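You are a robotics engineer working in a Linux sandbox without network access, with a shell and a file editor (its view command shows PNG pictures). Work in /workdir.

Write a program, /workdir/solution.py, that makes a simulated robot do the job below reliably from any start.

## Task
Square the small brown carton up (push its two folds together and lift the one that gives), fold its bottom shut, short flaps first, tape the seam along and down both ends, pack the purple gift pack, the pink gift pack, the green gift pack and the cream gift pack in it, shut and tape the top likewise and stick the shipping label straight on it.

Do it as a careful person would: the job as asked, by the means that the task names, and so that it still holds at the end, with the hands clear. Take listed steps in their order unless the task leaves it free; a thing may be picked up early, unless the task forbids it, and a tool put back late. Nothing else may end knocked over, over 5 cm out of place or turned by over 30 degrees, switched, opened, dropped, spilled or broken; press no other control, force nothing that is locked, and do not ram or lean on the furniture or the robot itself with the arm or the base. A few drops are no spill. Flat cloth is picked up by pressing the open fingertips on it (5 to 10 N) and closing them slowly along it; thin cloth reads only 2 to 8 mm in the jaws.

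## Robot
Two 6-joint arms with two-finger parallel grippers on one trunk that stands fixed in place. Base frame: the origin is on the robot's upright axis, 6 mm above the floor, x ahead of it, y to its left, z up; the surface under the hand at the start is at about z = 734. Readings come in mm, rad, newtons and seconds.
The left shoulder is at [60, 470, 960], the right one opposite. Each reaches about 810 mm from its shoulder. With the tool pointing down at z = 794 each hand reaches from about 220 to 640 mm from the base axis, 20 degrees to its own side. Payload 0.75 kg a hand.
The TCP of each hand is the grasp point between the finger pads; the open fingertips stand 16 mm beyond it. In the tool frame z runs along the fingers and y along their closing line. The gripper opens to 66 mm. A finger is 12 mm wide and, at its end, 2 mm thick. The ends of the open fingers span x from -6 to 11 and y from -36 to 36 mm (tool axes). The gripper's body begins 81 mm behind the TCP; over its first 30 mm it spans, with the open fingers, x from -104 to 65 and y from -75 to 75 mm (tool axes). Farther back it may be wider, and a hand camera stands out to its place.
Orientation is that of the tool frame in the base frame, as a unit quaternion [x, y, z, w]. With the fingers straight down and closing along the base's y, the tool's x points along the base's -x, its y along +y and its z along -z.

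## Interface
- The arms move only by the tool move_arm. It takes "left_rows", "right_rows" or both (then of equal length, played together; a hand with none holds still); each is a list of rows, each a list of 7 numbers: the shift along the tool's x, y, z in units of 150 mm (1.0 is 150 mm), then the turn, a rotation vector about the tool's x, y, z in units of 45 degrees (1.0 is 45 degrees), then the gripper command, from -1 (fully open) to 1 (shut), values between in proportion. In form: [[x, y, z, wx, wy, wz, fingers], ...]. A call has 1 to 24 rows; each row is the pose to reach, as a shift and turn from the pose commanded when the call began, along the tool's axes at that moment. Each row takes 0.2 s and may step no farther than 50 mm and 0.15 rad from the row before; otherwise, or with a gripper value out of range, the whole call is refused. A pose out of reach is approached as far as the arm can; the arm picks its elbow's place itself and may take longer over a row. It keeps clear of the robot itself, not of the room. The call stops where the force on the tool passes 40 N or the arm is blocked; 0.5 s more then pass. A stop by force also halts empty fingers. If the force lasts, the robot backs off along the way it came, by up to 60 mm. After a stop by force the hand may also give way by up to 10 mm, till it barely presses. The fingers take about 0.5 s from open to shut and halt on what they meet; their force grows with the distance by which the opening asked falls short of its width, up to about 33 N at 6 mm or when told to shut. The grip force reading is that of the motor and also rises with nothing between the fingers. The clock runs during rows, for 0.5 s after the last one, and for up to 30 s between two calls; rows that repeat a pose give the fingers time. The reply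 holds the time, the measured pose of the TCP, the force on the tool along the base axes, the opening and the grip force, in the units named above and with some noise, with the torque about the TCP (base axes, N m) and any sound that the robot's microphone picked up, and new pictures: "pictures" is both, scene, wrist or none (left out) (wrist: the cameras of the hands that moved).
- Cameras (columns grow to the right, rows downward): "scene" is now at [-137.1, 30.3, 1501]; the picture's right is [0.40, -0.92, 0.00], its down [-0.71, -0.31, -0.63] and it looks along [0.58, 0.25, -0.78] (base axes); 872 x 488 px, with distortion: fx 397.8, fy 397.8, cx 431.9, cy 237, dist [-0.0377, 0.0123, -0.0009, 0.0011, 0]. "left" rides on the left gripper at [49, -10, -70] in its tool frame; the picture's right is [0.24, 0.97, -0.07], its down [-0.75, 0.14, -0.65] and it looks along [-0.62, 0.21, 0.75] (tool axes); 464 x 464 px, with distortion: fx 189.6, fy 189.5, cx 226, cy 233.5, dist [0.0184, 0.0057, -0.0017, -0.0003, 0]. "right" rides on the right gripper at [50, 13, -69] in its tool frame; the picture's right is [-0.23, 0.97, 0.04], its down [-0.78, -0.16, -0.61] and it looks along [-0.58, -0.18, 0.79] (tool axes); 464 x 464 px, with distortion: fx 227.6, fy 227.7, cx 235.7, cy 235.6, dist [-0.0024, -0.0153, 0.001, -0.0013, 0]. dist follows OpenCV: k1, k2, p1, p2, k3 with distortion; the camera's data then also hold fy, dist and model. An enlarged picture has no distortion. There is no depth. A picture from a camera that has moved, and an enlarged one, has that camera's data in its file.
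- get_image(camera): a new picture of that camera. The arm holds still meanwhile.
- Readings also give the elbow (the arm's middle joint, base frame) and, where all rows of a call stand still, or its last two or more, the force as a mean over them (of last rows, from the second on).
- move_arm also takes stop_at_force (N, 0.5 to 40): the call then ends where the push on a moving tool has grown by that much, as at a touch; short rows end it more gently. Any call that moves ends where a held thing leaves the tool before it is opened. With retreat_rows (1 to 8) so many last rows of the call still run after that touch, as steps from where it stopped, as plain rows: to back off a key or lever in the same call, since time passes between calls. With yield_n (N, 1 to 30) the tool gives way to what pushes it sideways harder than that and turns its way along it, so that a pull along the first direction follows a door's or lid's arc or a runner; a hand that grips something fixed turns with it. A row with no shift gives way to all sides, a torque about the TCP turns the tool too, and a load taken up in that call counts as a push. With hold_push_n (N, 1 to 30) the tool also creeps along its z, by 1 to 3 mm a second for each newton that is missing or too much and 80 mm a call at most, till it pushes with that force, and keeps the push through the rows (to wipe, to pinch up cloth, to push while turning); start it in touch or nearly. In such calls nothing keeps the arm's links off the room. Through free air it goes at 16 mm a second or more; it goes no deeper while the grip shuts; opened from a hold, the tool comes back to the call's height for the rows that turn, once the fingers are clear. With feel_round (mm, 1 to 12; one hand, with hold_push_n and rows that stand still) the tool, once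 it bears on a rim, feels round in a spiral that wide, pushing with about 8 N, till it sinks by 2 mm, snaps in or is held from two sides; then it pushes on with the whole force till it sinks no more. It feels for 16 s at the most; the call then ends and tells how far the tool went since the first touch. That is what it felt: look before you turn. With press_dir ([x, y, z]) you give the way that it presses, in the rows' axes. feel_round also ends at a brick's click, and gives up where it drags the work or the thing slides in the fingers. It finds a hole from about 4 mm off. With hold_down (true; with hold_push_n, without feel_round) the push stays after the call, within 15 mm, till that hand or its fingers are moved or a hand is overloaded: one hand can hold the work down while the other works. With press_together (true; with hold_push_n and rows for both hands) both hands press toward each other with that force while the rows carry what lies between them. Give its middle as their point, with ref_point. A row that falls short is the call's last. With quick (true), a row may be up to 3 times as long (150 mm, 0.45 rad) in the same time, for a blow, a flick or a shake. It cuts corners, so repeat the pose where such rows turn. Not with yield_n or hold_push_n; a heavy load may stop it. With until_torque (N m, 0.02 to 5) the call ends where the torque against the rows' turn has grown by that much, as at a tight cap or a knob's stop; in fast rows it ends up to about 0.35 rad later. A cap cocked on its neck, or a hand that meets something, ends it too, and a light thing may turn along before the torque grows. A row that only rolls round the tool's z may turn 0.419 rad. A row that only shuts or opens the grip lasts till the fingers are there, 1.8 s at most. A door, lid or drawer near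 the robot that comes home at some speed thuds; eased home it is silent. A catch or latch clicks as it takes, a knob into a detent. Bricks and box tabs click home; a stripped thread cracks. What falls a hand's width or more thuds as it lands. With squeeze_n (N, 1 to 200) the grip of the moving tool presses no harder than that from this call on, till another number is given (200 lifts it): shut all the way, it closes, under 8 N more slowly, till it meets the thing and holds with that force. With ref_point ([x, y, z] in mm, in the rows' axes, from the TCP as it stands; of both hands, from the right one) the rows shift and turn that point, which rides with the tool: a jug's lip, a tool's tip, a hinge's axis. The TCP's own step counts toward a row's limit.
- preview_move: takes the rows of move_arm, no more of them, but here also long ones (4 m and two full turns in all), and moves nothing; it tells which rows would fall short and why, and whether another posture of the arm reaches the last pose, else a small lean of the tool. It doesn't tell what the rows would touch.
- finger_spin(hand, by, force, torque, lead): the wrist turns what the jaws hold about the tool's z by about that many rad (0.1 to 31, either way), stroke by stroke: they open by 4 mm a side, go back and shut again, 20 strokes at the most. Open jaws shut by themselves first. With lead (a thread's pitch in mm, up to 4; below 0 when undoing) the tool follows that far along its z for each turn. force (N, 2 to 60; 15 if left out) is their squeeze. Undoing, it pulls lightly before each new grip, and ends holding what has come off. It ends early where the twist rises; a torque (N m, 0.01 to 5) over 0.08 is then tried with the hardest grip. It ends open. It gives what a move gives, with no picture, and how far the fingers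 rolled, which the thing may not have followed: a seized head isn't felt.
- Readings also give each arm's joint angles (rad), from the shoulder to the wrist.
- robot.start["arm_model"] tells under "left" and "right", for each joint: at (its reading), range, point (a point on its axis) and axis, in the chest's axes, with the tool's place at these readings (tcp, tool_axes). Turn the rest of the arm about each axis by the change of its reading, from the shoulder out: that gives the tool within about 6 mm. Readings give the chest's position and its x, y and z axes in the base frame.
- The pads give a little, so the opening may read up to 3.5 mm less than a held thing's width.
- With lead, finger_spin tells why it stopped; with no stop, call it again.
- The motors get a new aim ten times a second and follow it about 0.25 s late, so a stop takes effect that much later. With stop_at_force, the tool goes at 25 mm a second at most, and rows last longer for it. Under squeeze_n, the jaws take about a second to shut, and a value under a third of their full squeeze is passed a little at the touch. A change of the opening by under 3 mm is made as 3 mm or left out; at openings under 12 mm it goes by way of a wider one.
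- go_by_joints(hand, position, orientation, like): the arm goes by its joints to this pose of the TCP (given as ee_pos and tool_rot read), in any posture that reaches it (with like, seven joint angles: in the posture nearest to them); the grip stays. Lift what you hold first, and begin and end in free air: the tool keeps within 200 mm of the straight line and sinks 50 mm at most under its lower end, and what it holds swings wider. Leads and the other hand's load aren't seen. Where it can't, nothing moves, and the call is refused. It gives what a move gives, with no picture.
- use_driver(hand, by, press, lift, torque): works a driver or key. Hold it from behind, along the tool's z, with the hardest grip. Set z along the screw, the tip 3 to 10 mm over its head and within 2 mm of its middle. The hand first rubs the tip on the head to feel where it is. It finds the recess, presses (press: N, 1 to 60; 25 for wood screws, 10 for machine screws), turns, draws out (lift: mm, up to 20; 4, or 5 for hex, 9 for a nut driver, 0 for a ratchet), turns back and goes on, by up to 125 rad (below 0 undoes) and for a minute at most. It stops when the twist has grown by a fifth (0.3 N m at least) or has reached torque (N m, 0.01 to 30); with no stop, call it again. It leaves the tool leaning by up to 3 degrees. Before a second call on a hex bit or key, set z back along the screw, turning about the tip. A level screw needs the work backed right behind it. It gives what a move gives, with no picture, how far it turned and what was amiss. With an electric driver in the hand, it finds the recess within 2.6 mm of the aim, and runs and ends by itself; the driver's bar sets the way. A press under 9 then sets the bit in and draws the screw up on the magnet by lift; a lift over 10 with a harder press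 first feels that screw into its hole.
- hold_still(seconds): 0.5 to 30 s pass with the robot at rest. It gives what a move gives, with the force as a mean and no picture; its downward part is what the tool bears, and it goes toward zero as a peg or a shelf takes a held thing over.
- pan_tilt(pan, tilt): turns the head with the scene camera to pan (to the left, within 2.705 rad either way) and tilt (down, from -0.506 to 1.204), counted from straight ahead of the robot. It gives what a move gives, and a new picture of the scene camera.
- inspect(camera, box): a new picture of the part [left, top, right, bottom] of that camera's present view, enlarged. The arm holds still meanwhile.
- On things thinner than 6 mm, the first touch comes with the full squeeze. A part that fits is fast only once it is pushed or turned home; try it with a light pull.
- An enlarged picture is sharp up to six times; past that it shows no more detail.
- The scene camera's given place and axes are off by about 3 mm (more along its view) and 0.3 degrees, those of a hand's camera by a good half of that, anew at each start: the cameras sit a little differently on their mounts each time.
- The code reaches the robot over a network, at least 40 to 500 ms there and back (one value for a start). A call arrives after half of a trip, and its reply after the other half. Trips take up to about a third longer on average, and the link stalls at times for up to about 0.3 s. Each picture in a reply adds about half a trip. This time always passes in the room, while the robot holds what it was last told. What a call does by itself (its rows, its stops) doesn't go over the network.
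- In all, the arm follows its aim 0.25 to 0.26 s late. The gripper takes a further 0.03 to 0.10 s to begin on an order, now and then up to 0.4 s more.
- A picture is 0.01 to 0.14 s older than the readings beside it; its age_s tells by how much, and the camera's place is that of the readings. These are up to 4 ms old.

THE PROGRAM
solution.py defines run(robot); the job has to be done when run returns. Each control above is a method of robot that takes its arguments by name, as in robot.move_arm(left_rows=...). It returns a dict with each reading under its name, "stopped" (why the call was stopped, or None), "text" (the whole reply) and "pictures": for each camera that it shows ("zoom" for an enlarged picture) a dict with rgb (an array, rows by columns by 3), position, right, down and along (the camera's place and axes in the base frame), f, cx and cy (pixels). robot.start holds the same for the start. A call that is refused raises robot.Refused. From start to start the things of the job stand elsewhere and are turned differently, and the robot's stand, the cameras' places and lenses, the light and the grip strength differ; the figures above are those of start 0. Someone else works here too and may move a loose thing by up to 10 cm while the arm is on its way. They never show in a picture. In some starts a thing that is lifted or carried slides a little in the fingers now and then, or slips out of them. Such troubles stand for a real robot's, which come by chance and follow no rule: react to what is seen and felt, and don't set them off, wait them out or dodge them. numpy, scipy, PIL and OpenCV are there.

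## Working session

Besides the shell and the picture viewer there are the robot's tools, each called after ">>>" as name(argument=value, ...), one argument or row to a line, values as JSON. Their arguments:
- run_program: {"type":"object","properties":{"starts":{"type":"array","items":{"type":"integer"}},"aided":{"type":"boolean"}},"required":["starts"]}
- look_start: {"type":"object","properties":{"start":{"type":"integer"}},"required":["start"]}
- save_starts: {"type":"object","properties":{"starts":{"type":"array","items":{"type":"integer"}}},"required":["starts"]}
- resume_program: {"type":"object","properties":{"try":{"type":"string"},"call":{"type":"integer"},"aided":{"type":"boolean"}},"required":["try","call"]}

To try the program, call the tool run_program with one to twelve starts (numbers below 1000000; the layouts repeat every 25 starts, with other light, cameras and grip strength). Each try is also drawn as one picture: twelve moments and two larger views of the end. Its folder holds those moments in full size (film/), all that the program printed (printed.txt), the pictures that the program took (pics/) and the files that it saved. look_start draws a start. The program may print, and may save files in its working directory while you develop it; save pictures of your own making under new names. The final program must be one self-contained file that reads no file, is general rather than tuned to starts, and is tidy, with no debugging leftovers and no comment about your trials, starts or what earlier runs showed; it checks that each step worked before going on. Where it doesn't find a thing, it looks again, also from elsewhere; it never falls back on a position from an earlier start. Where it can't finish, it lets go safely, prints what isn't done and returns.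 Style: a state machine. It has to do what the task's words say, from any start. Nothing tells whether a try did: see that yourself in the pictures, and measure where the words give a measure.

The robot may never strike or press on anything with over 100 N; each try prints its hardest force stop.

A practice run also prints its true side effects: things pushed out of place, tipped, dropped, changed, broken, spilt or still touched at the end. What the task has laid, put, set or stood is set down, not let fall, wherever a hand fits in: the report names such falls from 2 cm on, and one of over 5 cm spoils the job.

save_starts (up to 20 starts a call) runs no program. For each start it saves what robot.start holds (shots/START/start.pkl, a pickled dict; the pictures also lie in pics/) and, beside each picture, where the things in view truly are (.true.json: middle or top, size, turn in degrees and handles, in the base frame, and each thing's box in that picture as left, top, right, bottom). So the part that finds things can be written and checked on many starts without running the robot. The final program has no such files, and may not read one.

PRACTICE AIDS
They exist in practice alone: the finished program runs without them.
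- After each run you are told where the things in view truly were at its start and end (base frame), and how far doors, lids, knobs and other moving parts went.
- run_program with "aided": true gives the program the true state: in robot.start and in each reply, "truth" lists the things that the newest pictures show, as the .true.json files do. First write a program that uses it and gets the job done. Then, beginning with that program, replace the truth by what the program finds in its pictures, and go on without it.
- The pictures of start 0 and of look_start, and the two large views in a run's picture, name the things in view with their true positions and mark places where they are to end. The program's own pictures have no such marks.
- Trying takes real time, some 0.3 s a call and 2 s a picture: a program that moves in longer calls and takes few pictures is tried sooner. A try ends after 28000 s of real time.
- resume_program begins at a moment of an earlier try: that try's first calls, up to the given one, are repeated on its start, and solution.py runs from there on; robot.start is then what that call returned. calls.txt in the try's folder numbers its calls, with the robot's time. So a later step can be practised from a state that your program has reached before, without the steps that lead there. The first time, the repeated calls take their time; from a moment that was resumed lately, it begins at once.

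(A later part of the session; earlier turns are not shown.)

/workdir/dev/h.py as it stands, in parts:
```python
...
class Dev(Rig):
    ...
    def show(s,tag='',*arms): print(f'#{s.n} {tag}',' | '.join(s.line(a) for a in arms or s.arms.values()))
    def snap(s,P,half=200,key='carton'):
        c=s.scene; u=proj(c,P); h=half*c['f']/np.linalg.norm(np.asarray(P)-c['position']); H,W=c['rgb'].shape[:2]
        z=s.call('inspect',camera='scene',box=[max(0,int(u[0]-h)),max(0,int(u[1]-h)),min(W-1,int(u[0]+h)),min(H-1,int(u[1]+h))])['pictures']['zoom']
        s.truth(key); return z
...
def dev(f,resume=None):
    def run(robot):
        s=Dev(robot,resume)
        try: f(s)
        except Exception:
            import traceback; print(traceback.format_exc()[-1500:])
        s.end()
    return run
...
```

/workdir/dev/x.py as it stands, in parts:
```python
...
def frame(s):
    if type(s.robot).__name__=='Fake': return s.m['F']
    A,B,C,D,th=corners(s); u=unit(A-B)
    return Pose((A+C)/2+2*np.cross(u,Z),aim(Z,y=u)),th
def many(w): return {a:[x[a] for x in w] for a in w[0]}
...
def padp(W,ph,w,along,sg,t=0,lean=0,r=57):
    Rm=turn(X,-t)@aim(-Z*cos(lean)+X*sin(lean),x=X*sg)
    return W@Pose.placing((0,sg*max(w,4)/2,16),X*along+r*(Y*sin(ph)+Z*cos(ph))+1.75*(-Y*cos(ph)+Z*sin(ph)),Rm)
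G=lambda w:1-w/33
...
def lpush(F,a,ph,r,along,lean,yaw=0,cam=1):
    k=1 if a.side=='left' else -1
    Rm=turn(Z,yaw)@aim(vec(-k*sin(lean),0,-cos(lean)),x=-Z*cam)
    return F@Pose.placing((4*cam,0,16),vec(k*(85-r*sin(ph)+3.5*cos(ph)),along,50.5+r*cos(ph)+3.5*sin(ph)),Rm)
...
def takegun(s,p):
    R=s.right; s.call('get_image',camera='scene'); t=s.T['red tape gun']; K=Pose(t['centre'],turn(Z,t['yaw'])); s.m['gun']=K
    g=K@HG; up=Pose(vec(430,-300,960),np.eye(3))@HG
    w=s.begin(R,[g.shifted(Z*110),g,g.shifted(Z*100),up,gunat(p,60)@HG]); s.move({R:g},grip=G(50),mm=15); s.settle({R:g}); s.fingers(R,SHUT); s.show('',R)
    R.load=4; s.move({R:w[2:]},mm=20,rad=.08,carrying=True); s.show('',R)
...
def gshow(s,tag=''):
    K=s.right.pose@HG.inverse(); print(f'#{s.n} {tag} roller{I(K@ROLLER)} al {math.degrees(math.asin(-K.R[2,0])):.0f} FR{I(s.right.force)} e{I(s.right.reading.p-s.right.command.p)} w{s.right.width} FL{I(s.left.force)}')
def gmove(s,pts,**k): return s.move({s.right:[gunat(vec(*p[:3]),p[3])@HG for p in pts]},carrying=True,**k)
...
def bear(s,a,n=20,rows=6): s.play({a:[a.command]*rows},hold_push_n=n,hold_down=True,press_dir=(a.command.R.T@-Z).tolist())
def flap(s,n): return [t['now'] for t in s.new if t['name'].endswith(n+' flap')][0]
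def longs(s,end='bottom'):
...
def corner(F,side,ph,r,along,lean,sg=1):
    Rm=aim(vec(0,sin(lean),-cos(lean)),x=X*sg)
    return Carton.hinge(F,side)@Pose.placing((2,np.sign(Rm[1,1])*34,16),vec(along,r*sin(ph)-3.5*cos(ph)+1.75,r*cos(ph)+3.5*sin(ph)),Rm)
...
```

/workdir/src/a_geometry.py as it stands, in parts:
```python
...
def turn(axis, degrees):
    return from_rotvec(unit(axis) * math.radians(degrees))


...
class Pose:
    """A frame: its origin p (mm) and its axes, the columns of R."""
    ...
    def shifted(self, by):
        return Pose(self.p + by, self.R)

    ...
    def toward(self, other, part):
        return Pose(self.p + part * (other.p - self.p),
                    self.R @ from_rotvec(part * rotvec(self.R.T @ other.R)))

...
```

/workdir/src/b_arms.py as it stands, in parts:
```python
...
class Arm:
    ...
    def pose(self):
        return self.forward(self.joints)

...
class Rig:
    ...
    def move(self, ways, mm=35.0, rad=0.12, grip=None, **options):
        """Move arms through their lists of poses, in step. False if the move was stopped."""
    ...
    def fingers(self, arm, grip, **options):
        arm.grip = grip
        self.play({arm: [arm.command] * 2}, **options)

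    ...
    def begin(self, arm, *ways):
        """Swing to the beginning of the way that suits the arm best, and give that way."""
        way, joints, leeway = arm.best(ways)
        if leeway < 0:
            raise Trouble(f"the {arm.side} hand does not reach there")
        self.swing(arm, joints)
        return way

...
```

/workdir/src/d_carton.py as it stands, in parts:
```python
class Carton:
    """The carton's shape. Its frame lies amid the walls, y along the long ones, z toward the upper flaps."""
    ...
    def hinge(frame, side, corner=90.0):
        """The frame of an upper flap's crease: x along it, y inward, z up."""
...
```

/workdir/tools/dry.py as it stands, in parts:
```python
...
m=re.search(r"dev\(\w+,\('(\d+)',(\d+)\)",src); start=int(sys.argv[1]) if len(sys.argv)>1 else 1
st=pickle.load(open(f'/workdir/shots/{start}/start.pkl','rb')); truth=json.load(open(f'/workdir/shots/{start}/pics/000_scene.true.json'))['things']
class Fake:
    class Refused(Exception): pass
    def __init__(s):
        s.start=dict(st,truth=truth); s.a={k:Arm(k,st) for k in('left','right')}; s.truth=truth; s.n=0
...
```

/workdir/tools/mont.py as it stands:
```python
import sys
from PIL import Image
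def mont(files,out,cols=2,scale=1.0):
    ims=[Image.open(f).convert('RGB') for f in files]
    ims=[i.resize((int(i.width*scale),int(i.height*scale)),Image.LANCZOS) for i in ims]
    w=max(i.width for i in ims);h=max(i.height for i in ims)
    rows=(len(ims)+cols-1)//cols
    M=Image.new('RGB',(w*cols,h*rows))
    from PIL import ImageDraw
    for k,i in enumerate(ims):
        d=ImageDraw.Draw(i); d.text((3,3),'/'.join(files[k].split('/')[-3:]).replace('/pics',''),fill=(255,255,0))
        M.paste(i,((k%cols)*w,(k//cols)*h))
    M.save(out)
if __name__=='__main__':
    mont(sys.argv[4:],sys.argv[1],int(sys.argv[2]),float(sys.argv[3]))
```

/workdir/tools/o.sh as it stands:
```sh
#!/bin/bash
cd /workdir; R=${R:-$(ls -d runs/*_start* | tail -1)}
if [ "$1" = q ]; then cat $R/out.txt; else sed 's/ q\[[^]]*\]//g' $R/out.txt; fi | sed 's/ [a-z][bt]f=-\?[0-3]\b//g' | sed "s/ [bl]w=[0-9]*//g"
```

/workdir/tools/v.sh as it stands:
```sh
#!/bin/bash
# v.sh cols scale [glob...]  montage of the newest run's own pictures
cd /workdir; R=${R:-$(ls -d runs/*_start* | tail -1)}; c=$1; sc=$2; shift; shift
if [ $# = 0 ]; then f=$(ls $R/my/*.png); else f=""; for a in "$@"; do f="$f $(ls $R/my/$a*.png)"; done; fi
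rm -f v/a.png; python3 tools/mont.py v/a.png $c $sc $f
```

View /workdir/v/a.png

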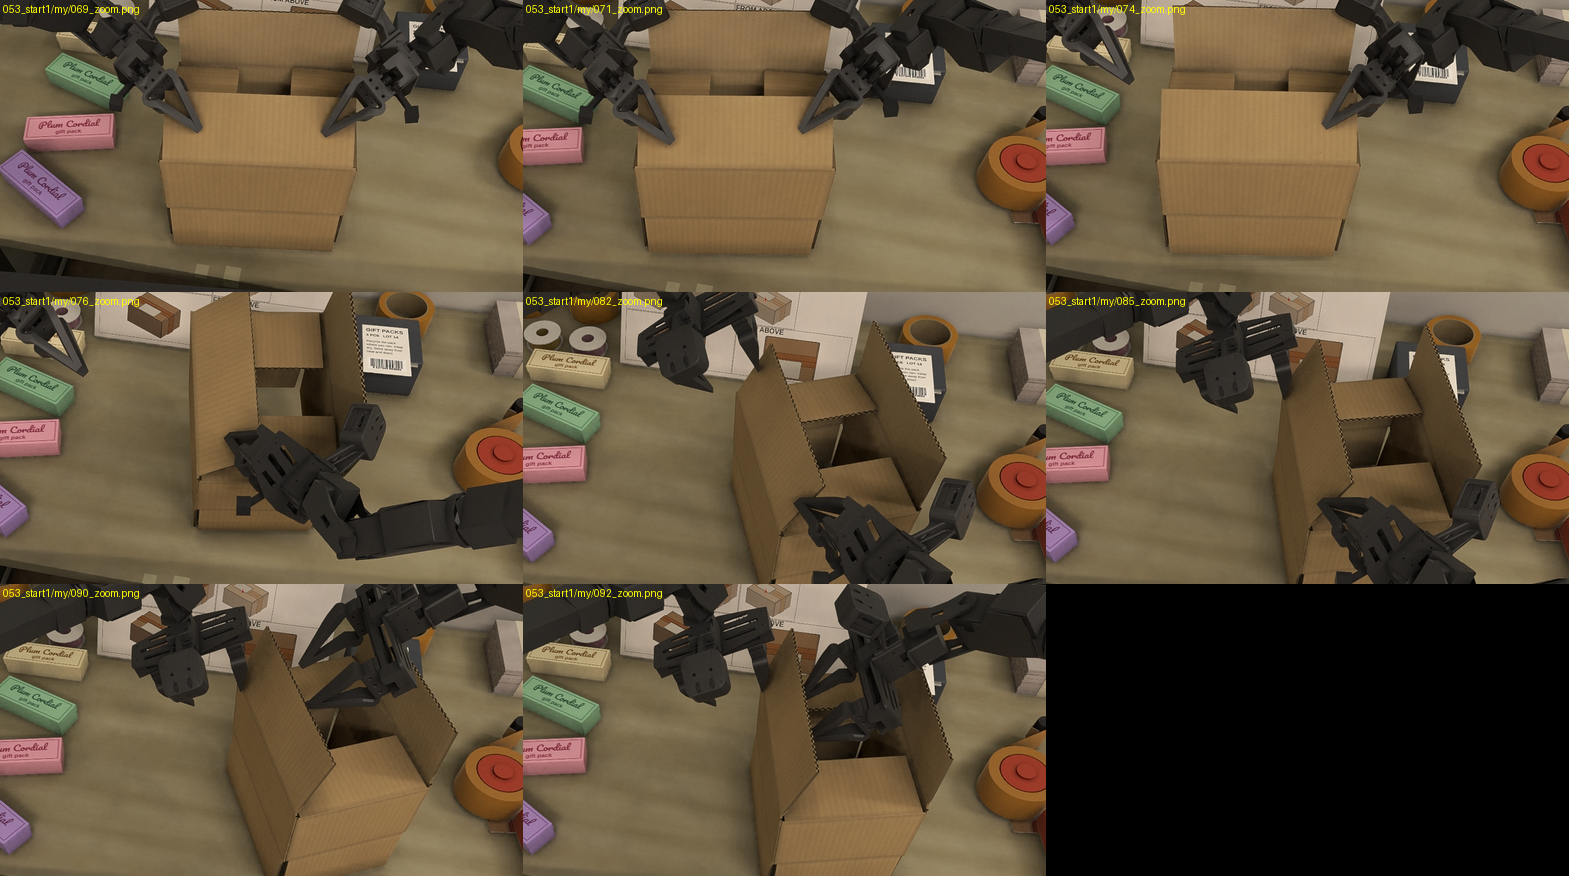

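```bash
cd /workdir && for r in 041 049 050; do echo == $r; R=runs/${r}_start1 tools/o.sh | cut -c1-170 | grep -v '^ ' | tail -22; done; grep -ho '[lr]bf=1[1-9][0-9]' runs/*/out.txt | sort | uniq -c
```

```text
== 041
#59 TRUTH [ [292,12,872] yaw -89.0 tilt 90] lbf=98 rbf=101 rw=88
#61 TRUTH [ [291,12,872] yaw -89.0 tilt 90] lbf=51 rbf=52 rw=88
#67  l p[346,92,964] e[3,0,14] F[-2,3,17] w64.0 | r p[346,-74,964] e[0,0,15] F[-7,-8,18] w64.8
#68 TRUTH [ [296,14,872] yaw -89.0 tilt 90] fbf=27 lbf=88 rbf=80 rw=88
#69  l p[355,93,950] e[4,0,20] F[-3,6,22] w30.0 | r p[358,-72,949] e[2,1,19] F[-4,-9,26] w28.1
#70 TRUTH [ [300,14,872] yaw -88.0 tilt 90] fbf=51 lbf=89 rbf=86 rw=88
#73 TRUTH [ [289,-15,872] yaw -85.0 tilt 90] fbf=24 lbf=83 rbf=85 rw=90
#77  l p[457,38,970] e[0,0,-23] F[6,-6,2] w2.6
#79 TRUTH [ [428,-64,873] yaw 0.0 tilt 88] fbf=22 lbf=83 rbf=84 rw=90
#82 TRUTH [ [429,-61,872] yaw 1.0 tilt 90] fbf=22 lbf=83 rbf=84 rw=90
#87 TRUTH [ [429,-61,872] yaw 1.0 tilt 90] fbf=22 lbf=83 rbf=84 rw=90
#88  l p[405,122,994] e[6,14,-1] F[-4,20,7] w65.9 | r p[405,-32,978] e[5,-12,8] F[-10,-25,14] w65.9
#89 TRUTH [ [431,-39,872] yaw 1.0 tilt 90] bbf=24 btf=10 fbf=28 ftf=-7 lbf=84 rbf=85 rw=90
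#90  l p[402,61,945] e[6,2,4] F[3,1,7] w65.9 | r p[394,-4,940] e[2,3,15] F[2,2,14] w65.9
#91 TRUTH [ [431,-59,872] yaw 1.0 tilt 90] bbf=79 fbf=90 ftf=6 lbf=90 rbf=90 rw=91
#92  l p[395,22,929] e[2,0,5] F[1,-2,8] w65.9 | r p[398,-11,940] e[1,4,18] F[-3,0,17] w65.9
#93 TRUTH [ [431,-61,872] yaw 1.0 tilt 90] bbf=89 fbf=90 ftf=7 lbf=90 rbf=90 rw=91
#95 TRUTH [ [431,-59,872] yaw 1.0 tilt 90] bbf=89 fbf=90 ftf=6 lbf=90 rbf=90 rw=91
== 049
#59 TRUTH [ [292,14,872] yaw -89.0 tilt 90] lbf=90 rbf=95 rw=88
#61 TRUTH [ [291,14,872] yaw -89.0 tilt 90] lbf=49 rbf=48 rw=87
#68  l p[357,96,939] e[1,0,13] F[-6,7,19] w16.6 | r p[360,-74,939] e[0,1,14] F[-4,-5,15] w18.5
#69 TRUTH [ [305,16,872] yaw -89.0 tilt 90] bbf=-6 fbf=67 lbf=89 rbf=88 rw=88
['[60,77,1]', '[49,77,15]', '[48,-76,15]', '[59,-75,1]']
#70  l p[366,96,942] e[-1,0,-13] F[5,-4,1] w34.0 | r p[368,-73,948] e[-1,3,-10] F[5,3,4] w34.0
#71 TRUTH [ [322,17,872] yaw -90.0 tilt 90] fbf=47 lbf=91 rbf=86 rw=88
#72  l p[379,98,945] e[0,1,-15] F[5,-4,-1] w65.9 | r p[382,-73,951] e[-1,2,-11] F[5,4,3] w65.9
#73 TRUTH [ [334,17,872] yaw -89.0 tilt 90] fbf=37 lbf=89 rbf=83 rw=88
#74  l p[379,97,939] e[0,1,-12] F[3,0,3] w65.9 | r p[382,-74,942] e[0,1,-11] F[4,3,5] w65.5
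#75 TRUTH [ [348,16,872] yaw -88.0 tilt 90] fbf=32 lbf=88 rbf=82 rw=88
#77 TRUTH [ [346,16,872] yaw -88.0 tilt 90] fbf=32 lbf=88 rbf=82 rw=88
Traceback (most recent call last):
h.Trouble: the left hand does not reach there

== 050
#91  l p[382,39,994] e[11,15,-9] F[-5,20,2] w65.9 | r p[371,-120,992] e[0,-8,-6] F[-6,-16,4] w65.9
#92 TRUTH [ [402,-144,872] yaw 0.0 tilt 90] bbf=9 fbf=34 lbf=88 rbf=83 rw=88
#93  l p[371,11,990] e[2,7,-7] F[-4,10,2] w65.9 | r p[370,-114,990] e[-1,-6,-7] F[-4,-6,0] w65.9
#94 TRUTH [ [401,-162,872] yaw 0.0 tilt 90] bbf=16 fbf=49 lbf=88 rbf=86 rw=89
#95  l p[367,-3,983] e[-2,2,-8] F[-4,5,1] w65.9 | r p[368,-105,987] e[-3,-2,-6] F[-5,-4,0] w65.9
#96 TRUTH [ [401,-182,871] yaw 0.0 tilt 83] bbf=5 fbf=38 lbf=88 rbf=85 rw=89
#97  l p[370,-9,975] e[0,4,-8] F[-4,6,0] w65.9 | r p[369,-100,981] e[-3,-3,-3] F[-3,-3,2] w65.9
#98 TRUTH [ [405,-190,871] yaw 4.0 tilt 84] bbf=5 fbf=45 lbf=88 rbf=86 rw=89
#99  l p[370,-17,962] e[0,5,-8] F[-4,8,1] w65.9 | r p[370,-92,968] e[-1,-4,-3] F[-3,-4,3] w65.9
#100 TRUTH [ [415,-207,872] yaw 11.0 tilt 90] bbf=6 fbf=53 lbf=88 rbf=87 rw=89
#103  l p[371,-56,892] e[2,2,-39] F[2,0,2] w65.9 | r p[373,-100,936] e[2,-2,2] F[2,0,8] w65.9
#105 TRUTH [ [410,-300,872] yaw 0.0 tilt 90] bbf=5 fbf=39 lbf=88 rbf=84 rw=88
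#108   !! ['the right wrist leant on something, up to 11 N']
#109  r p[407,-460,768] e[-1,0,-1] F[2,1,9] w21.8
#111  r p[457,-205,1146] e[9,0,-26] F[9,0,-4] w21.8
#111  roller[519,-201,976] al 61 FR[9,0,-4] e[9,0,-26] w21.8 FL[-2,3,0]
#112 TRUTH [ [384,-222,926] yaw 1.0 tilt 52] btf=24 fbf=12 rbf=78
      1 rbf=125
      1 rbf=159
```

```bash
cd /workdir && grep -l 'rbf=159' runs/*/out.txt; grep -h -B3 -A6 'rbf=159' runs/*/out.txt | cut -c1-200; echo; grep -l 'rbf=125' runs/*/out.txt; grep -h -B3 -A4 'rbf=125' runs/*/out.txt | cut -c1-200
```

```text
runs/022_start1/out.txt
#102 TRUTH [ [296,-7,873] yaw -87.0 tilt 90] bbf=-1 btf=2 bw=90 fbf=-2 lbf=-2 lw=90 rbf=125 rtf=-1 rw=90
#104 TRUTH [ [294,-9,873] yaw -87.0 tilt 90] bbf=-1 bw=89 fbf=-2 lbf=-3 ltf=-1 lw=91 rbf=66 rtf=-1 rw=91
#105 150 l p[366,122,955] e[-1,0,-11] F[2,-3,-1] w2.2 q[49,22,79,0,79,49] | r p[382,-86,875] e[-6,2,-20] F[7,10,1] w65.9 q[50,35,74,0,72,-41]
#106 TRUTH [ [295,-10,873] yaw -86.0 tilt 90] bbf=-1 bw=91 fbf=-2 ftf=1 lbf=-3 lw=89 rbf=159 rtf=-1 rw=89
#108 TRUTH [ [295,-10,873] yaw -86.0 tilt 90] bbf=-1 bw=91 fbf=-2 lbf=-3 ltf=-1 lw=89 rbf=91 rtf=-1 rw=89
#110 TRUTH [ [295,-10,873] yaw -86.0 tilt 90] bbf=-1 bw=91 fbf=-1 lbf=-3 ltf=-1 lw=89 rbf=91 rtf=-1 rw=89

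runs/022_start1/out.txt
#98 TRUTH [ [296,-4,873] yaw -87.0 tilt 90] bbf=-1 bw=90 fbf=-2 lbf=-2 ltf=-1 lw=90 rbf=96 rtf=-1 rw=90
#100 TRUTH [ [294,-9,873] yaw -87.0 tilt 90] bbf=-1 bw=89 fbf=-2 lbf=-3 ltf=-1 lw=91 rbf=50 rtf=-1 rw=91
#101 120 l p[368,124,956] e[1,3,-11] F[2,-1,0] w2.2 q[48,22,79,0,79,49] | r p[387,-67,909] e[0,0,-5] F[3,5,5] w65.9 q[51,36,65,0,79,-39]
#102 TRUTH [ [296,-7,873] yaw -87.0 tilt 90] bbf=-1 btf=2 bw=90 fbf=-2 lbf=-2 lw=90 rbf=125 rtf=-1 rw=90
#104 TRUTH [ [294,-9,873] yaw -87.0 tilt 90] bbf=-1 bw=89 fbf=-2 lbf=-3 ltf=-1 lw=91 rbf=66 rtf=-1 rw=91
#105 150 l p[366,122,955] e[-1,0,-11] F[2,-3,-1] w2.2 q[49,22,79,0,79,49] | r p[382,-86,875] e[-6,2,-20] F[7,10,1] w65.9 q[50,35,74,0,72,-41]
#106 TRUTH [ [295,-10,873] yaw -86.0 tilt 90] bbf=-1 bw=91 fbf=-2 ftf=1 lbf=-3 lw=89 rbf=159 rtf=-1 rw=89
#108 TRUTH [ [295,-10,873] yaw -86.0 tilt 90] bbf=-1 bw=91 fbf=-2 lbf=-3 ltf=-1 lw=89 rbf=91 rtf=-1 rw=89
```

```bash
cd /workdir
R=runs/037_start1 tools/o.sh | cut -c1-170 | tail -14
```

```text
#60 TRUTH [ [289,9,872] yaw -90.0 tilt 90] rw=92
#61  r p[394,-75,986] e[4,-9,-3] F[-5,-11,2] w45.1
#62 TRUTH [ [293,10,873] yaw -88.0 tilt 90] rbf=14 rw=90
#63  r p[389,-54,974] e[5,-7,2] F[2,-2,7] w44.8
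#64 TRUTH [ [291,9,872] yaw -90.0 tilt 90] rbf=45 rw=92
#65  r p[389,-40,949] e[2,-3,-18] F[6,4,6] w44.8
#66 TRUTH [ [291,9,872] yaw -90.0 tilt 90] rbf=80 rw=92
#70 TRUTH [ [290,12,872] yaw -89.0 tilt 90] rbf=80 rw=91
#71  l p[394,94,984] e[3,9,-4] F[-6,11,1] w44.4
#72 TRUTH [ [292,5,872] yaw -90.0 tilt 90] lbf=14 rbf=82 rw=91
#73  l p[391,75,976] e[5,8,4] F[1,3,10] w44.4
#74 TRUTH [ [291,-11,872] yaw -90.0 tilt 90] lbf=22 rbf=84 rw=90
#75  l p[394,59,966] e[4,2,8] F[2,4,16] w43.7
#76 TRUTH [ [293,-21,872] yaw -90.0 tilt 90] lbf=43 rbf=87 rw=90
```

```bash
cd /workdir && cat >> dev/x.py <<'EOF'
def shorts3(s,F,th=91,deep=165):
    L,R=s.left,s.right
    W={a:Carton.hinge(F,a.side,th) for a in(L,R)}; sg={L:1,R:-1}
    def P(ph,w,r=None):
        r=r or np.interp(ph,[90,150],[57,50])
        return {a:padp(W[a],ph,w,-24*sg[a],sg[a],np.interp(ph,[0,90,100,120,140,160],[0,-30,-30,-12,0,8]),-sg[a]*min(ph,140)/7,r) for a in W}
    s.move(P(0,40),ease=G(40),mm=3)
    s.move(many([P(q,40) for q in np.linspace(10,100,9)]),mm=8); s.snap(F.p)
    s.move(many([P(110,20),P(120,0)]),mm=4,ease=SHUT); s.show(); s.snap(F.p)
    s.move(many([P(q,0) for q in np.linspace(130,deep,4)]),mm=6); s.show(); s.snap(F.p)
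    s.move(many([P(140,0),P(115,0),P(90,0),P(30,0,110)])); s.snap(F.p)
def quarter(s,M):
    L,R=s.left,s.right; F,th=frame(s); F1=Pose(M,turn(Z,90))
    def grip(F,r,k): return padp(Carton.hinge(F,'back',th),0,0,30,k,0,-30,r)
    ways=[[grip(F,130,k),grip(F,50,k),grip(F.toward(F1,.5),52,k),grip(F1,50,k),grip(F1,130,k)] for k in(1,-1)]
    s.move({L:L.pose.shifted(Z*60),R:R.pose.shifted(-Y*200+Z*40)}); w=s.begin(L,*ways); s.move({L:w[1]},grip=G(40),mm=15); s.fingers(L,SHUT); s.show('',L); assert 1<L.width<5
    s.move({L:w[2:4]},mm=12,rad=.08); s.fingers(L,G(40)); s.move({L:[w[4],w[4].shifted(Y*120)]}); s.snap(M); s.m['F']=F1,th
def cage(F,side,ph,sg,r=52,gap=4,along=0):
    lean=min(75,math.degrees(math.acos((r*sin(ph)-3.5*cos(ph)+3.5+gap)/67)))
    return corner(F,side,ph,r,along,lean,sg)
def longs(s,end='bottom'):
    L,R=s.left,s.right; F,th=frame(s); M=F.p; sides={L:'back',R:'front'}; W={}
    for a,k in((L,1),(R,-1)):
        W[a]=s.begin(a,*[[cage(F,sides[a],-10,sg).shifted(Y*k*50+Z*15)]+[cage(F,sides[a],p,sg) for p in(-10,0,15,30,45,60,75,90,96)] for sg in(1,-1)])
    s.move({a:W[a][1] for a in W},mm=15,grip=OPEN)
    assert s.move({a:W[a][2:5] for a in W},mm=5); s.show(); s.snap(M)
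    assert s.move({a:W[a][5:] for a in W},mm=5); bear(s,R,12); s.show(); s.snap(M); assert flap(s,'front '+end)>85 and flap(s,'back '+end)>80
    PL=lambda ph,r=66,lean=None:lpush(F,L,ph,r,0,lean or 55,0,-1)
    s.move({L:[W[L][5],W[L][5].shifted(Y*90+Z*60)]},mm=20)
    s.begin(L,[PL(30).shifted(Y*50+Z*30),PL(30),PL(90)]); s.move({L:PL(38,70)},mm=15); s.snap(M)
    s.move({L:[PL(60,70),PL(78,70),PL(84,80,60),PL(86,100,65),PL(93,100,65)]},mm=6); bear(s,L); s.show(); s.snap(M)
    s.move({R:R.pose.shifted(Z*80-Y*120)}); s.snap(M); assert flap(s,'front '+end)>85
EOF
sed -i 's/^def flap(s,n): return \[/def flap(s,n): return 90 if type(s.robot).__name__=="Fake" else [/' dev/x.py
cat > solution.py <<'EOF'
import sys; sys.path.insert(0,'/workdir/dev')
from x import *
def f(s):
    M=vec(408,-55,872); shorts3(s,s.m['F'][0]); quarter(s,M); longs(s); takegun(s,vec(520,-200,980)); gshow(s); s.snap(M)
run=dev(f,('037',56))
EOF
python3 tools/dry.py
```

```text
dry ok
```

>>> resume_program(
  try="037_start1",
  call=56,
  aided=true,
)

```text
start 1: the program ran to its end; ended at 162 s after 41 calls; force stops 0; side effects: order carton front bottom is still touched; order gun is still touched; order carton back bottom is still touched; picture: runs/054_start1/film.png
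truly, at the start (base frame, mm): small brown carton middle [378.0, 60.0, 737.0], turned -99.0 degrees; purple gift pack middle [364.0, 347.0, 752.0], turned -127.0 degrees; small brown carton inside top [334.0, 67.0, 824.0], turned -99.0 degrees; pink gift pack middle [479.0, 327.0, 752.0], turned -82.0 degrees; green gift pack middle [597.0, 325.0, 752.0], turned -115.0 degrees; cream gift pack middle [710.0, 328.0, 752.0], turned -96.0 degrees; shipping label middle [672.0, -265.0, 811.0], turned -93.0 degrees; small brown carton back wall middle [352.0, -108.0, 747.0], turned to 178.0 degrees (shut 90.0, open 0.0); small brown carton back bottom flap middle [260.0, -94.0, 747.0], turned to 0.0 degrees (shut 90.0, open 0.0); small brown carton back top flap middle [445.0, -122.0, 747.0], turned to 0.0 degrees (shut 90.0, open 0.0); small brown carton left wall middle [383.0, 95.0, 744.0], turned to 2.0 degrees (shut 90.0, open 0.0); small brown carton front bottom flap middle [285.0, 74.0, 737.0], turned to 0.0 degrees (shut 90.0, open 0.0); small brown carton front top flap middle [471.0, 46.0, 737.0], turned to 0.0 degrees (shut 90.0, open 0.0); small brown carton left bottom flap middle [294.0, 108.0, 744.0], turned to 0.0 degrees (shut 90.0, open 0.0); small brown carton left top flap middle [472.0, 81.0, 744.0], turned to 0.0 degrees (shut 90.0, open 0.0); red tape gun middle [443.0, -438.0, 765.0], turned 4.0 degrees
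truly, at the end (base frame, mm): small brown carton middle [402.0, -140.0, 872.0], turned 0.0 degrees; purple gift pack middle [364.0, 347.0, 752.0], turned -127.0 degrees; small brown carton inside top [402.0, -53.0, 917.0], turned 0.0 degrees; pink gift pack middle [479.0, 327.0, 752.0], turned -82.0 degrees; green gift pack middle [597.0, 325.0, 752.0], turned -115.0 degrees; cream gift pack middle [710.0, 328.0, 752.0], turned -96.0 degrees; shipping label middle [672.0, -265.0, 811.0], turned -93.0 degrees; small brown carton front bottom flap middle [402.0, -97.0, 922.0], turned to 90.4 degrees (shut 90.0, open 0.0); small brown carton back bottom flap middle [408.0, -10.0, 923.0], turned to 89.9 degrees (shut 90.0, open 0.0); red tape gun middle [490.0, -194.0, 1124.0], turned -1.0 degrees; small brown carton left bottom flap middle [326.0, -55.0, 916.0], turned to 93.8 degrees (shut 90.0, open 0.0); small brown carton right bottom flap middle [484.0, -51.0, 916.0], turned to 93.2 degrees (shut 90.0, open 0.0); small brown carton back wall middle [408.0, 33.0, 872.0], turned to 92.3 degrees (shut 90.0, open 0.0); small brown carton left wall middle [283.0, -54.0, 872.0], turned to 87.7 degrees (shut 90.0, open 0.0); small brown carton right wall middle [527.0, -53.0, 872.0], turned to 87.7 degrees (shut 90.0, open 0.0); small brown carton front top flap middle [402.0, -137.0, 778.0], turned to 3.6 degrees (shut 90.0, open 0.0)
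truly, parts that move: small brown carton back wall turns from 90 (shut) to 0 (open) degrees: 178 at the start, 88.2 to 178 on the way, 92.3 at the end; small brown carton back bottom flap turns from 90 (shut) to 0 (open) degrees: 0 at the start, -0.5 to 89.9 on the way, 89.9 at the end; small brown carton back top flap turns from 90 (shut) to 0 (open) degrees: 0 at the start, -0.7 to 4.3 on the way, -0.7 at the end; small brown carton left wall turns from 90 (shut) to 0 (open) degrees: 2 at the start, 2 to 91.8 on the way, 87.7 at the end; small brown carton front bottom flap turns from 90 (shut) to 0 (open) degrees: 0 at the start, 0 to 90.4 on the way, 90.4 at the end; small brown carton front top flap turns from 90 (shut) to 0 (open) degrees: 0 at the start, -1.9 to 3.6 on the way, 3.6 at the end; small brown carton left bottom flap turns from 90 (shut) to 0 (open) degrees: 0 at the start, 0 to 162.4 on the way, 93.8 at the end; small brown carton left top flap turns from 90 (shut) to 0 (open) degrees: 0 at the start, 0 to 0 on the way, -0 at the end
```

```bash
cd /workdir && tools/o.sh; tools/v.sh 3 0.6
```

```text
#59 TRUTH [ [291,16,872] yaw -89.0 tilt 90] lbf=99 rbf=100 rw=88
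#60  l p[398,83,909] e[-2,-1,-3] F[-4,2,2] w0.0 | r p[397,-62,910] e[-2,1,-2] F[-4,-4,2] w0.0
#61 TRUTH [ [289,17,872] yaw -89.0 tilt 90] lbf=116 rbf=121 rw=88
#62  l p[396,110,884] e[-3,-4,-2] F[-2,-1,2] w0.0 | r p[395,-88,887] e[-3,5,1] F[1,5,4] w0.0
#63 TRUTH [ [289,15,873] yaw -89.0 tilt 90] lbf=162 rbf=160 rw=86
#65 TRUTH [ [290,12,872] yaw -90.0 tilt 90] lbf=97 rbf=98 rw=88
#69  l p[464,43,981] e[1,0,-25] F[3,-2,0] w2.6
#73 TRUTH [ [400,-140,872] yaw 0.0 tilt 90] lbf=94 rbf=95 rw=88
#77  l p[411,45,950] e[4,9,-19] F[0,7,0] w65.9 | r p[411,-151,946] e[4,-8,-17] F[0,-9,1] w65.5
#78 TRUTH [ [403,-137,872] yaw 0.0 tilt 90] bbf=24 fbf=22 lbf=94 rbf=94 rw=88
#80  l p[412,19,927] e[7,3,8] F[3,4,11] w65.9 | r p[413,-127,922] e[8,-6,2] F[4,-4,13] w65.9
#81 TRUTH [ [402,-134,872] yaw 0.0 tilt 90] bbf=84 fbf=90 lbf=94 rbf=94 rw=88
#85 TRUTH [ [402,-132,872] yaw 0.0 tilt 90] bbf=46 fbf=90 lbf=94 rbf=93 rw=88
#87  l p[409,-59,929] e[6,-3,-2] F[0,1,17] w65.9 | r p[413,-125,921] e[8,-3,2] F[4,-3,15] w65.9
#88 TRUTH [ [402,-132,872] yaw 0.0 tilt 90] bbf=89 btf=4 fbf=90 lbf=94 rbf=93 rw=88
#90 TRUTH [ [402,-139,872] yaw 0.0 tilt 90] bbf=90 fbf=90 lbf=94 rbf=93 rw=88
#94  r p[408,-462,769] e[0,-1,0] F[-1,0,1] w21.8
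#96  r p[457,-203,1144] e[9,1,-28] F[9,-1,-4] w21.8
#96  roller[518,-200,974] al 61 FR[9,-1,-4] e[9,1,-28] w21.8 FL[-2,1,22]
#97 TRUTH [ [402,-140,872] yaw 0.0 tilt 90] bbf=90 fbf=90 ftf=4 lbf=94 rbf=93 rw=88
```

View /workdir/v/a.png

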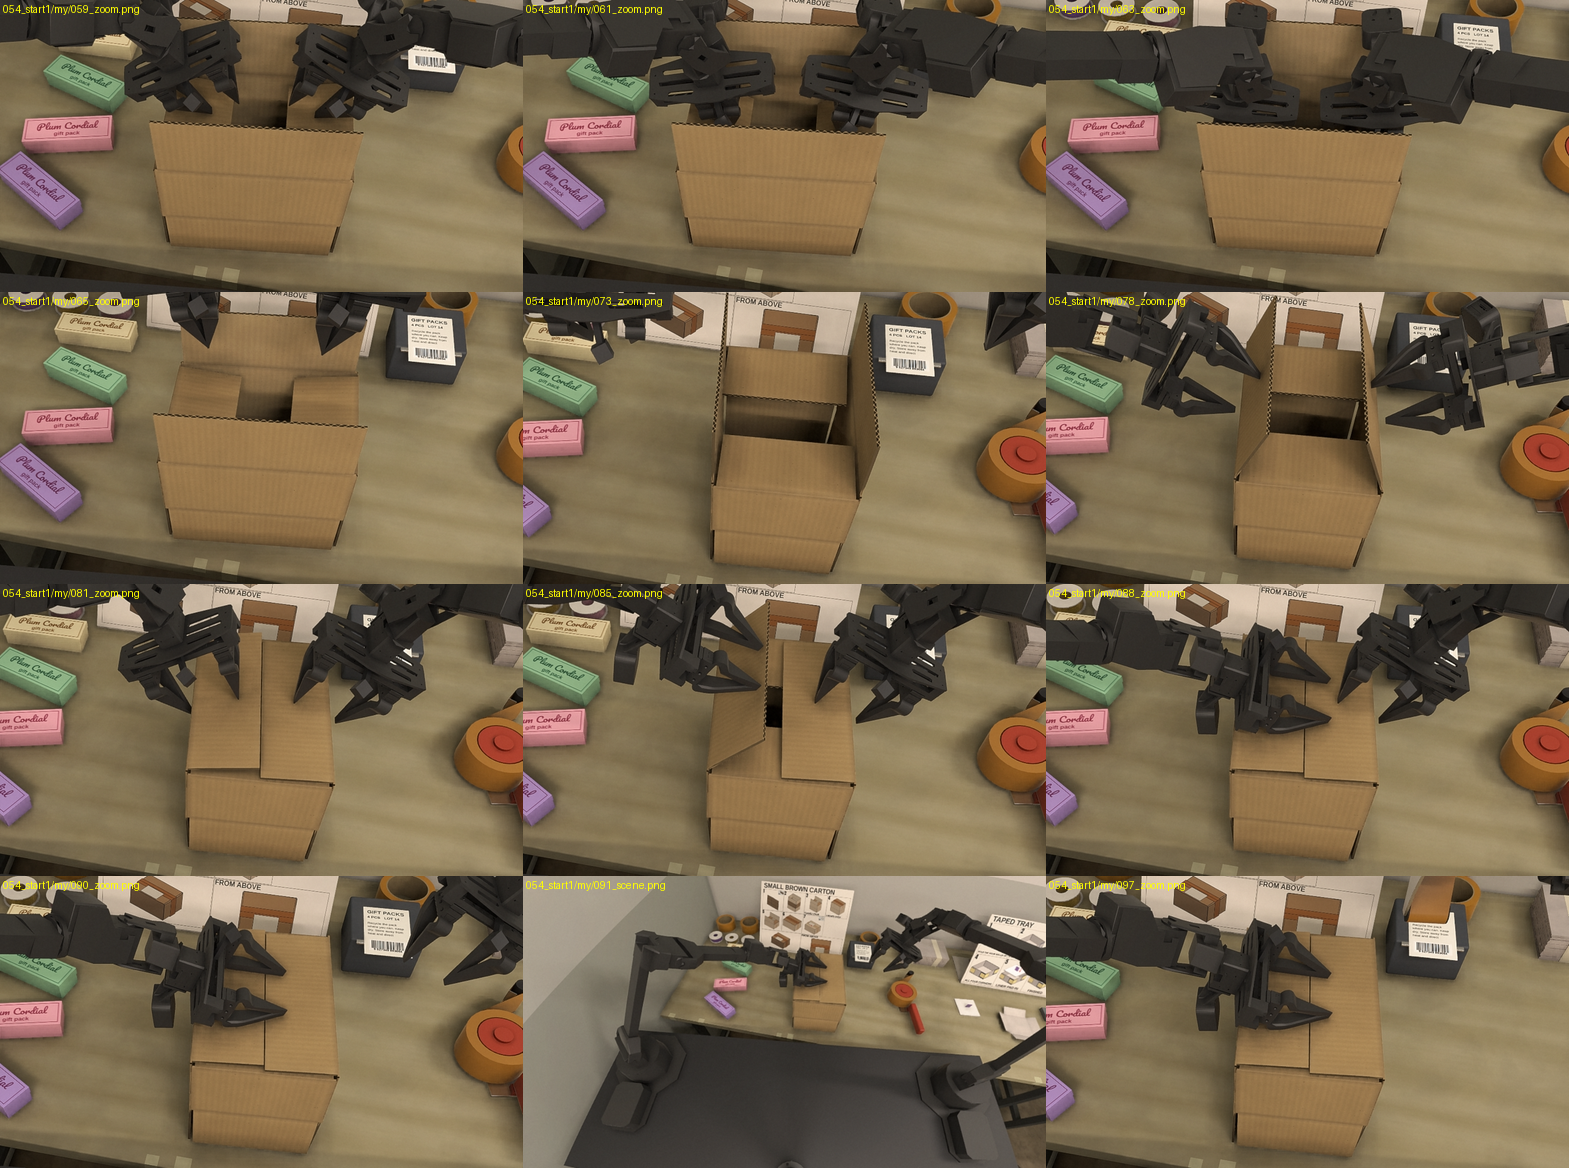

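```bash
cd /workdir
cat > solution.py <<'EOF'
import sys; sys.path.insert(0,'/workdir/dev')
from x import *
def f(s):
    L,R=s.left,s.right; F,th=frame(s); M=F.p; y=M[1]; xf=M[0]+123.5; xn=M[0]-123.5; zt=M[2]+52.3
    def go(tag,pts,**k):
        ok=gmove(s,[(x,y,z,a) for x,z,a in pts],**k); gshow(s,tag); s.snap(M+Z*30,230); assert ok
    gmove(s,[(xf+40,y,zt+60,62)],mm=20)
    go('down',[(xf+40,zt-58,62)],mm=12)
    go('in',[(xf+7,zt-58,62)],mm=5)
    go('up',[(xf+7,zt,62)],mm=5)
    go('over',[(xf+6,zt+6,58),(xf,zt+8,54),(xf-55,zt+8,48)],mm=5)
run=dev(f,('054',97))
EOF
python3 tools/dry.py
```

```text
dry ok
```

>>> resume_program(
  try="054_start1",
  call=97,
  aided=true,
)

```text
start 1: the program ran to its end; ended at 179 s after 9 calls; force stops 0; side effects: order carton front bottom is still touched; order gun is still touched; order carton back bottom is still touched; picture: runs/055_start1/film.png
truly, at the start (base frame, mm): small brown carton middle [378.0, 60.0, 737.0], turned -99.0 degrees; purple gift pack middle [364.0, 347.0, 752.0], turned -127.0 degrees; small brown carton inside top [334.0, 67.0, 824.0], turned -99.0 degrees; pink gift pack middle [479.0, 327.0, 752.0], turned -82.0 degrees; green gift pack middle [597.0, 325.0, 752.0], turned -115.0 degrees; cream gift pack middle [710.0, 328.0, 752.0], turned -96.0 degrees; shipping label middle [672.0, -265.0, 811.0], turned -93.0 degrees; small brown carton back wall middle [352.0, -108.0, 747.0], turned to 178.0 degrees (shut 90.0, open 0.0); small brown carton back bottom flap middle [260.0, -94.0, 747.0], turned to 0.0 degrees (shut 90.0, open 0.0); small brown carton back top flap middle [445.0, -122.0, 747.0], turned to 0.0 degrees (shut 90.0, open 0.0); small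 brown carton left wall middle [383.0, 95.0, 744.0], turned to 2.0 degrees (shut 90.0, open 0.0); small brown carton front bottom flap middle [285.0, 74.0, 737.0], turned to 0.0 degrees (shut 90.0, open 0.0); small brown carton front top flap middle [471.0, 46.0, 737.0], turned to 0.0 degrees (shut 90.0, open 0.0); small brown carton left bottom flap middle [294.0, 108.0, 744.0], turned to 0.0 degrees (shut 90.0, open 0.0); small brown carton left top flap middle [472.0, 81.0, 744.0], turned to 0.0 degrees (shut 90.0, open 0.0); red tape gun middle [443.0, -438.0, 765.0], turned 4.0 degrees
truly, at the end (base frame, mm): small brown carton middle [402.0, -141.0, 872.0], turned 0.0 degrees; purple gift pack middle [364.0, 347.0, 752.0], turned -127.0 degrees; small brown carton inside top [402.0, -54.0, 917.0], turned 0.0 degrees; pink gift pack middle [479.0, 327.0, 752.0], turned -82.0 degrees; green gift pack middle [597.0, 325.0, 752.0], turned -115.0 degrees; cream gift pack middle [710.0, 328.0, 752.0], turned -96.0 degrees; shipping label middle [672.0, -265.0, 811.0], turned -93.0 degrees; small brown carton front bottom flap middle [402.0, -98.0, 922.0], turned to 90.4 degrees (shut 90.0, open 0.0); small brown carton back bottom flap middle [408.0, -10.0, 923.0], turned to 89.9 degrees (shut 90.0, open 0.0); red tape gun middle [427.0, -46.0, 1080.0], turned 17.0 degrees; small brown carton left bottom flap middle [326.0, -56.0, 916.0], turned to 93.8 degrees (shut 90.0, open 0.0); small brown carton right bottom flap middle [484.0, -52.0, 918.0], turned to 91.0 degrees (shut 90.0, open 0.0); small brown carton back wall middle [408.0, 33.0, 872.0], turned to 92.2 degrees (shut 90.0, open 0.0); small brown carton left wall middle [283.0, -54.0, 872.0], turned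 to 87.8 degrees (shut 90.0, open 0.0); small brown carton right wall middle [527.0, -53.0, 872.0], turned to 87.8 degrees (shut 90.0, open 0.0); small brown carton front top flap middle [402.0, -138.0, 778.0], turned to 3.9 degrees (shut 90.0, open 0.0)
truly, parts that move: small brown carton back wall turns from 90 (shut) to 0 (open) degrees: 178 at the start, 88.2 to 178 on the way, 92.2 at the end; small brown carton back bottom flap turns from 90 (shut) to 0 (open) degrees: 0 at the start, -0.5 to 89.9 on the way, 89.9 at the end; small brown carton back top flap turns from 90 (shut) to 0 (open) degrees: 0 at the start, -0.7 to 4.3 on the way, -0.7 at the end; small brown carton left wall turns from 90 (shut) to 0 (open) degrees: 2 at the start, 2 to 91.8 on the way, 87.8 at the end; small brown carton front bottom flap turns from 90 (shut) to 0 (open) degrees: 0 at the start, 0 to 90.4 on the way, 90.4 at the end; small brown carton front top flap turns from 90 (shut) to 0 (open) degrees: 0 at the start, -1.9 to 3.9 on the way, 3.9 at the end; small brown carton left bottom flap turns from 90 (shut) to 0 (open) degrees: 0 at the start, 0 to 162.4 on the way, 93.8 at the end; small brown carton left top flap turns from 90 (shut) to 0 (open) degrees: 0 at the start, 0 to 0 on the way, -0 at the end
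```

```bash
cd /workdir && tools/o.sh; tools/v.sh 2 0.8
```

```text
#99 down roller[566,-54,861] al 63 FR[1,1,-2] e[-1,1,-14] w21.8 FL[-2,2,21]
#100 TRUTH [ [402,-140,872] yaw 0.0 tilt 90] bbf=90 fbf=90 ftf=4 lbf=94 rbf=93 rw=88
#101 in roller[554,-63,869] al 60 FR[16,5,-7] e[16,-8,-35] w21.8 FL[-1,1,22]
#102 TRUTH [ [402,-140,872] yaw 0.0 tilt 90] bbf=90 fbf=90 ftf=4 lbf=94 rbf=91 rw=88
#103 up roller[540,-57,921] al 62 FR[3,0,-8] e[11,0,-42] w21.8 FL[0,2,22]
#104 TRUTH [ [402,-140,872] yaw 0.0 tilt 90] bbf=90 fbf=90 ftf=4 lbf=94 rbf=91 rw=88
#105 over roller[491,-60,941] al 46 FR[13,4,-4] e[16,-3,-23] w23.3 FL[-3,2,21]
#106 TRUTH [ [402,-141,872] yaw 0.0 tilt 90] bbf=90 fbf=90 ftf=4 lbf=94 rbf=91 rw=88
```

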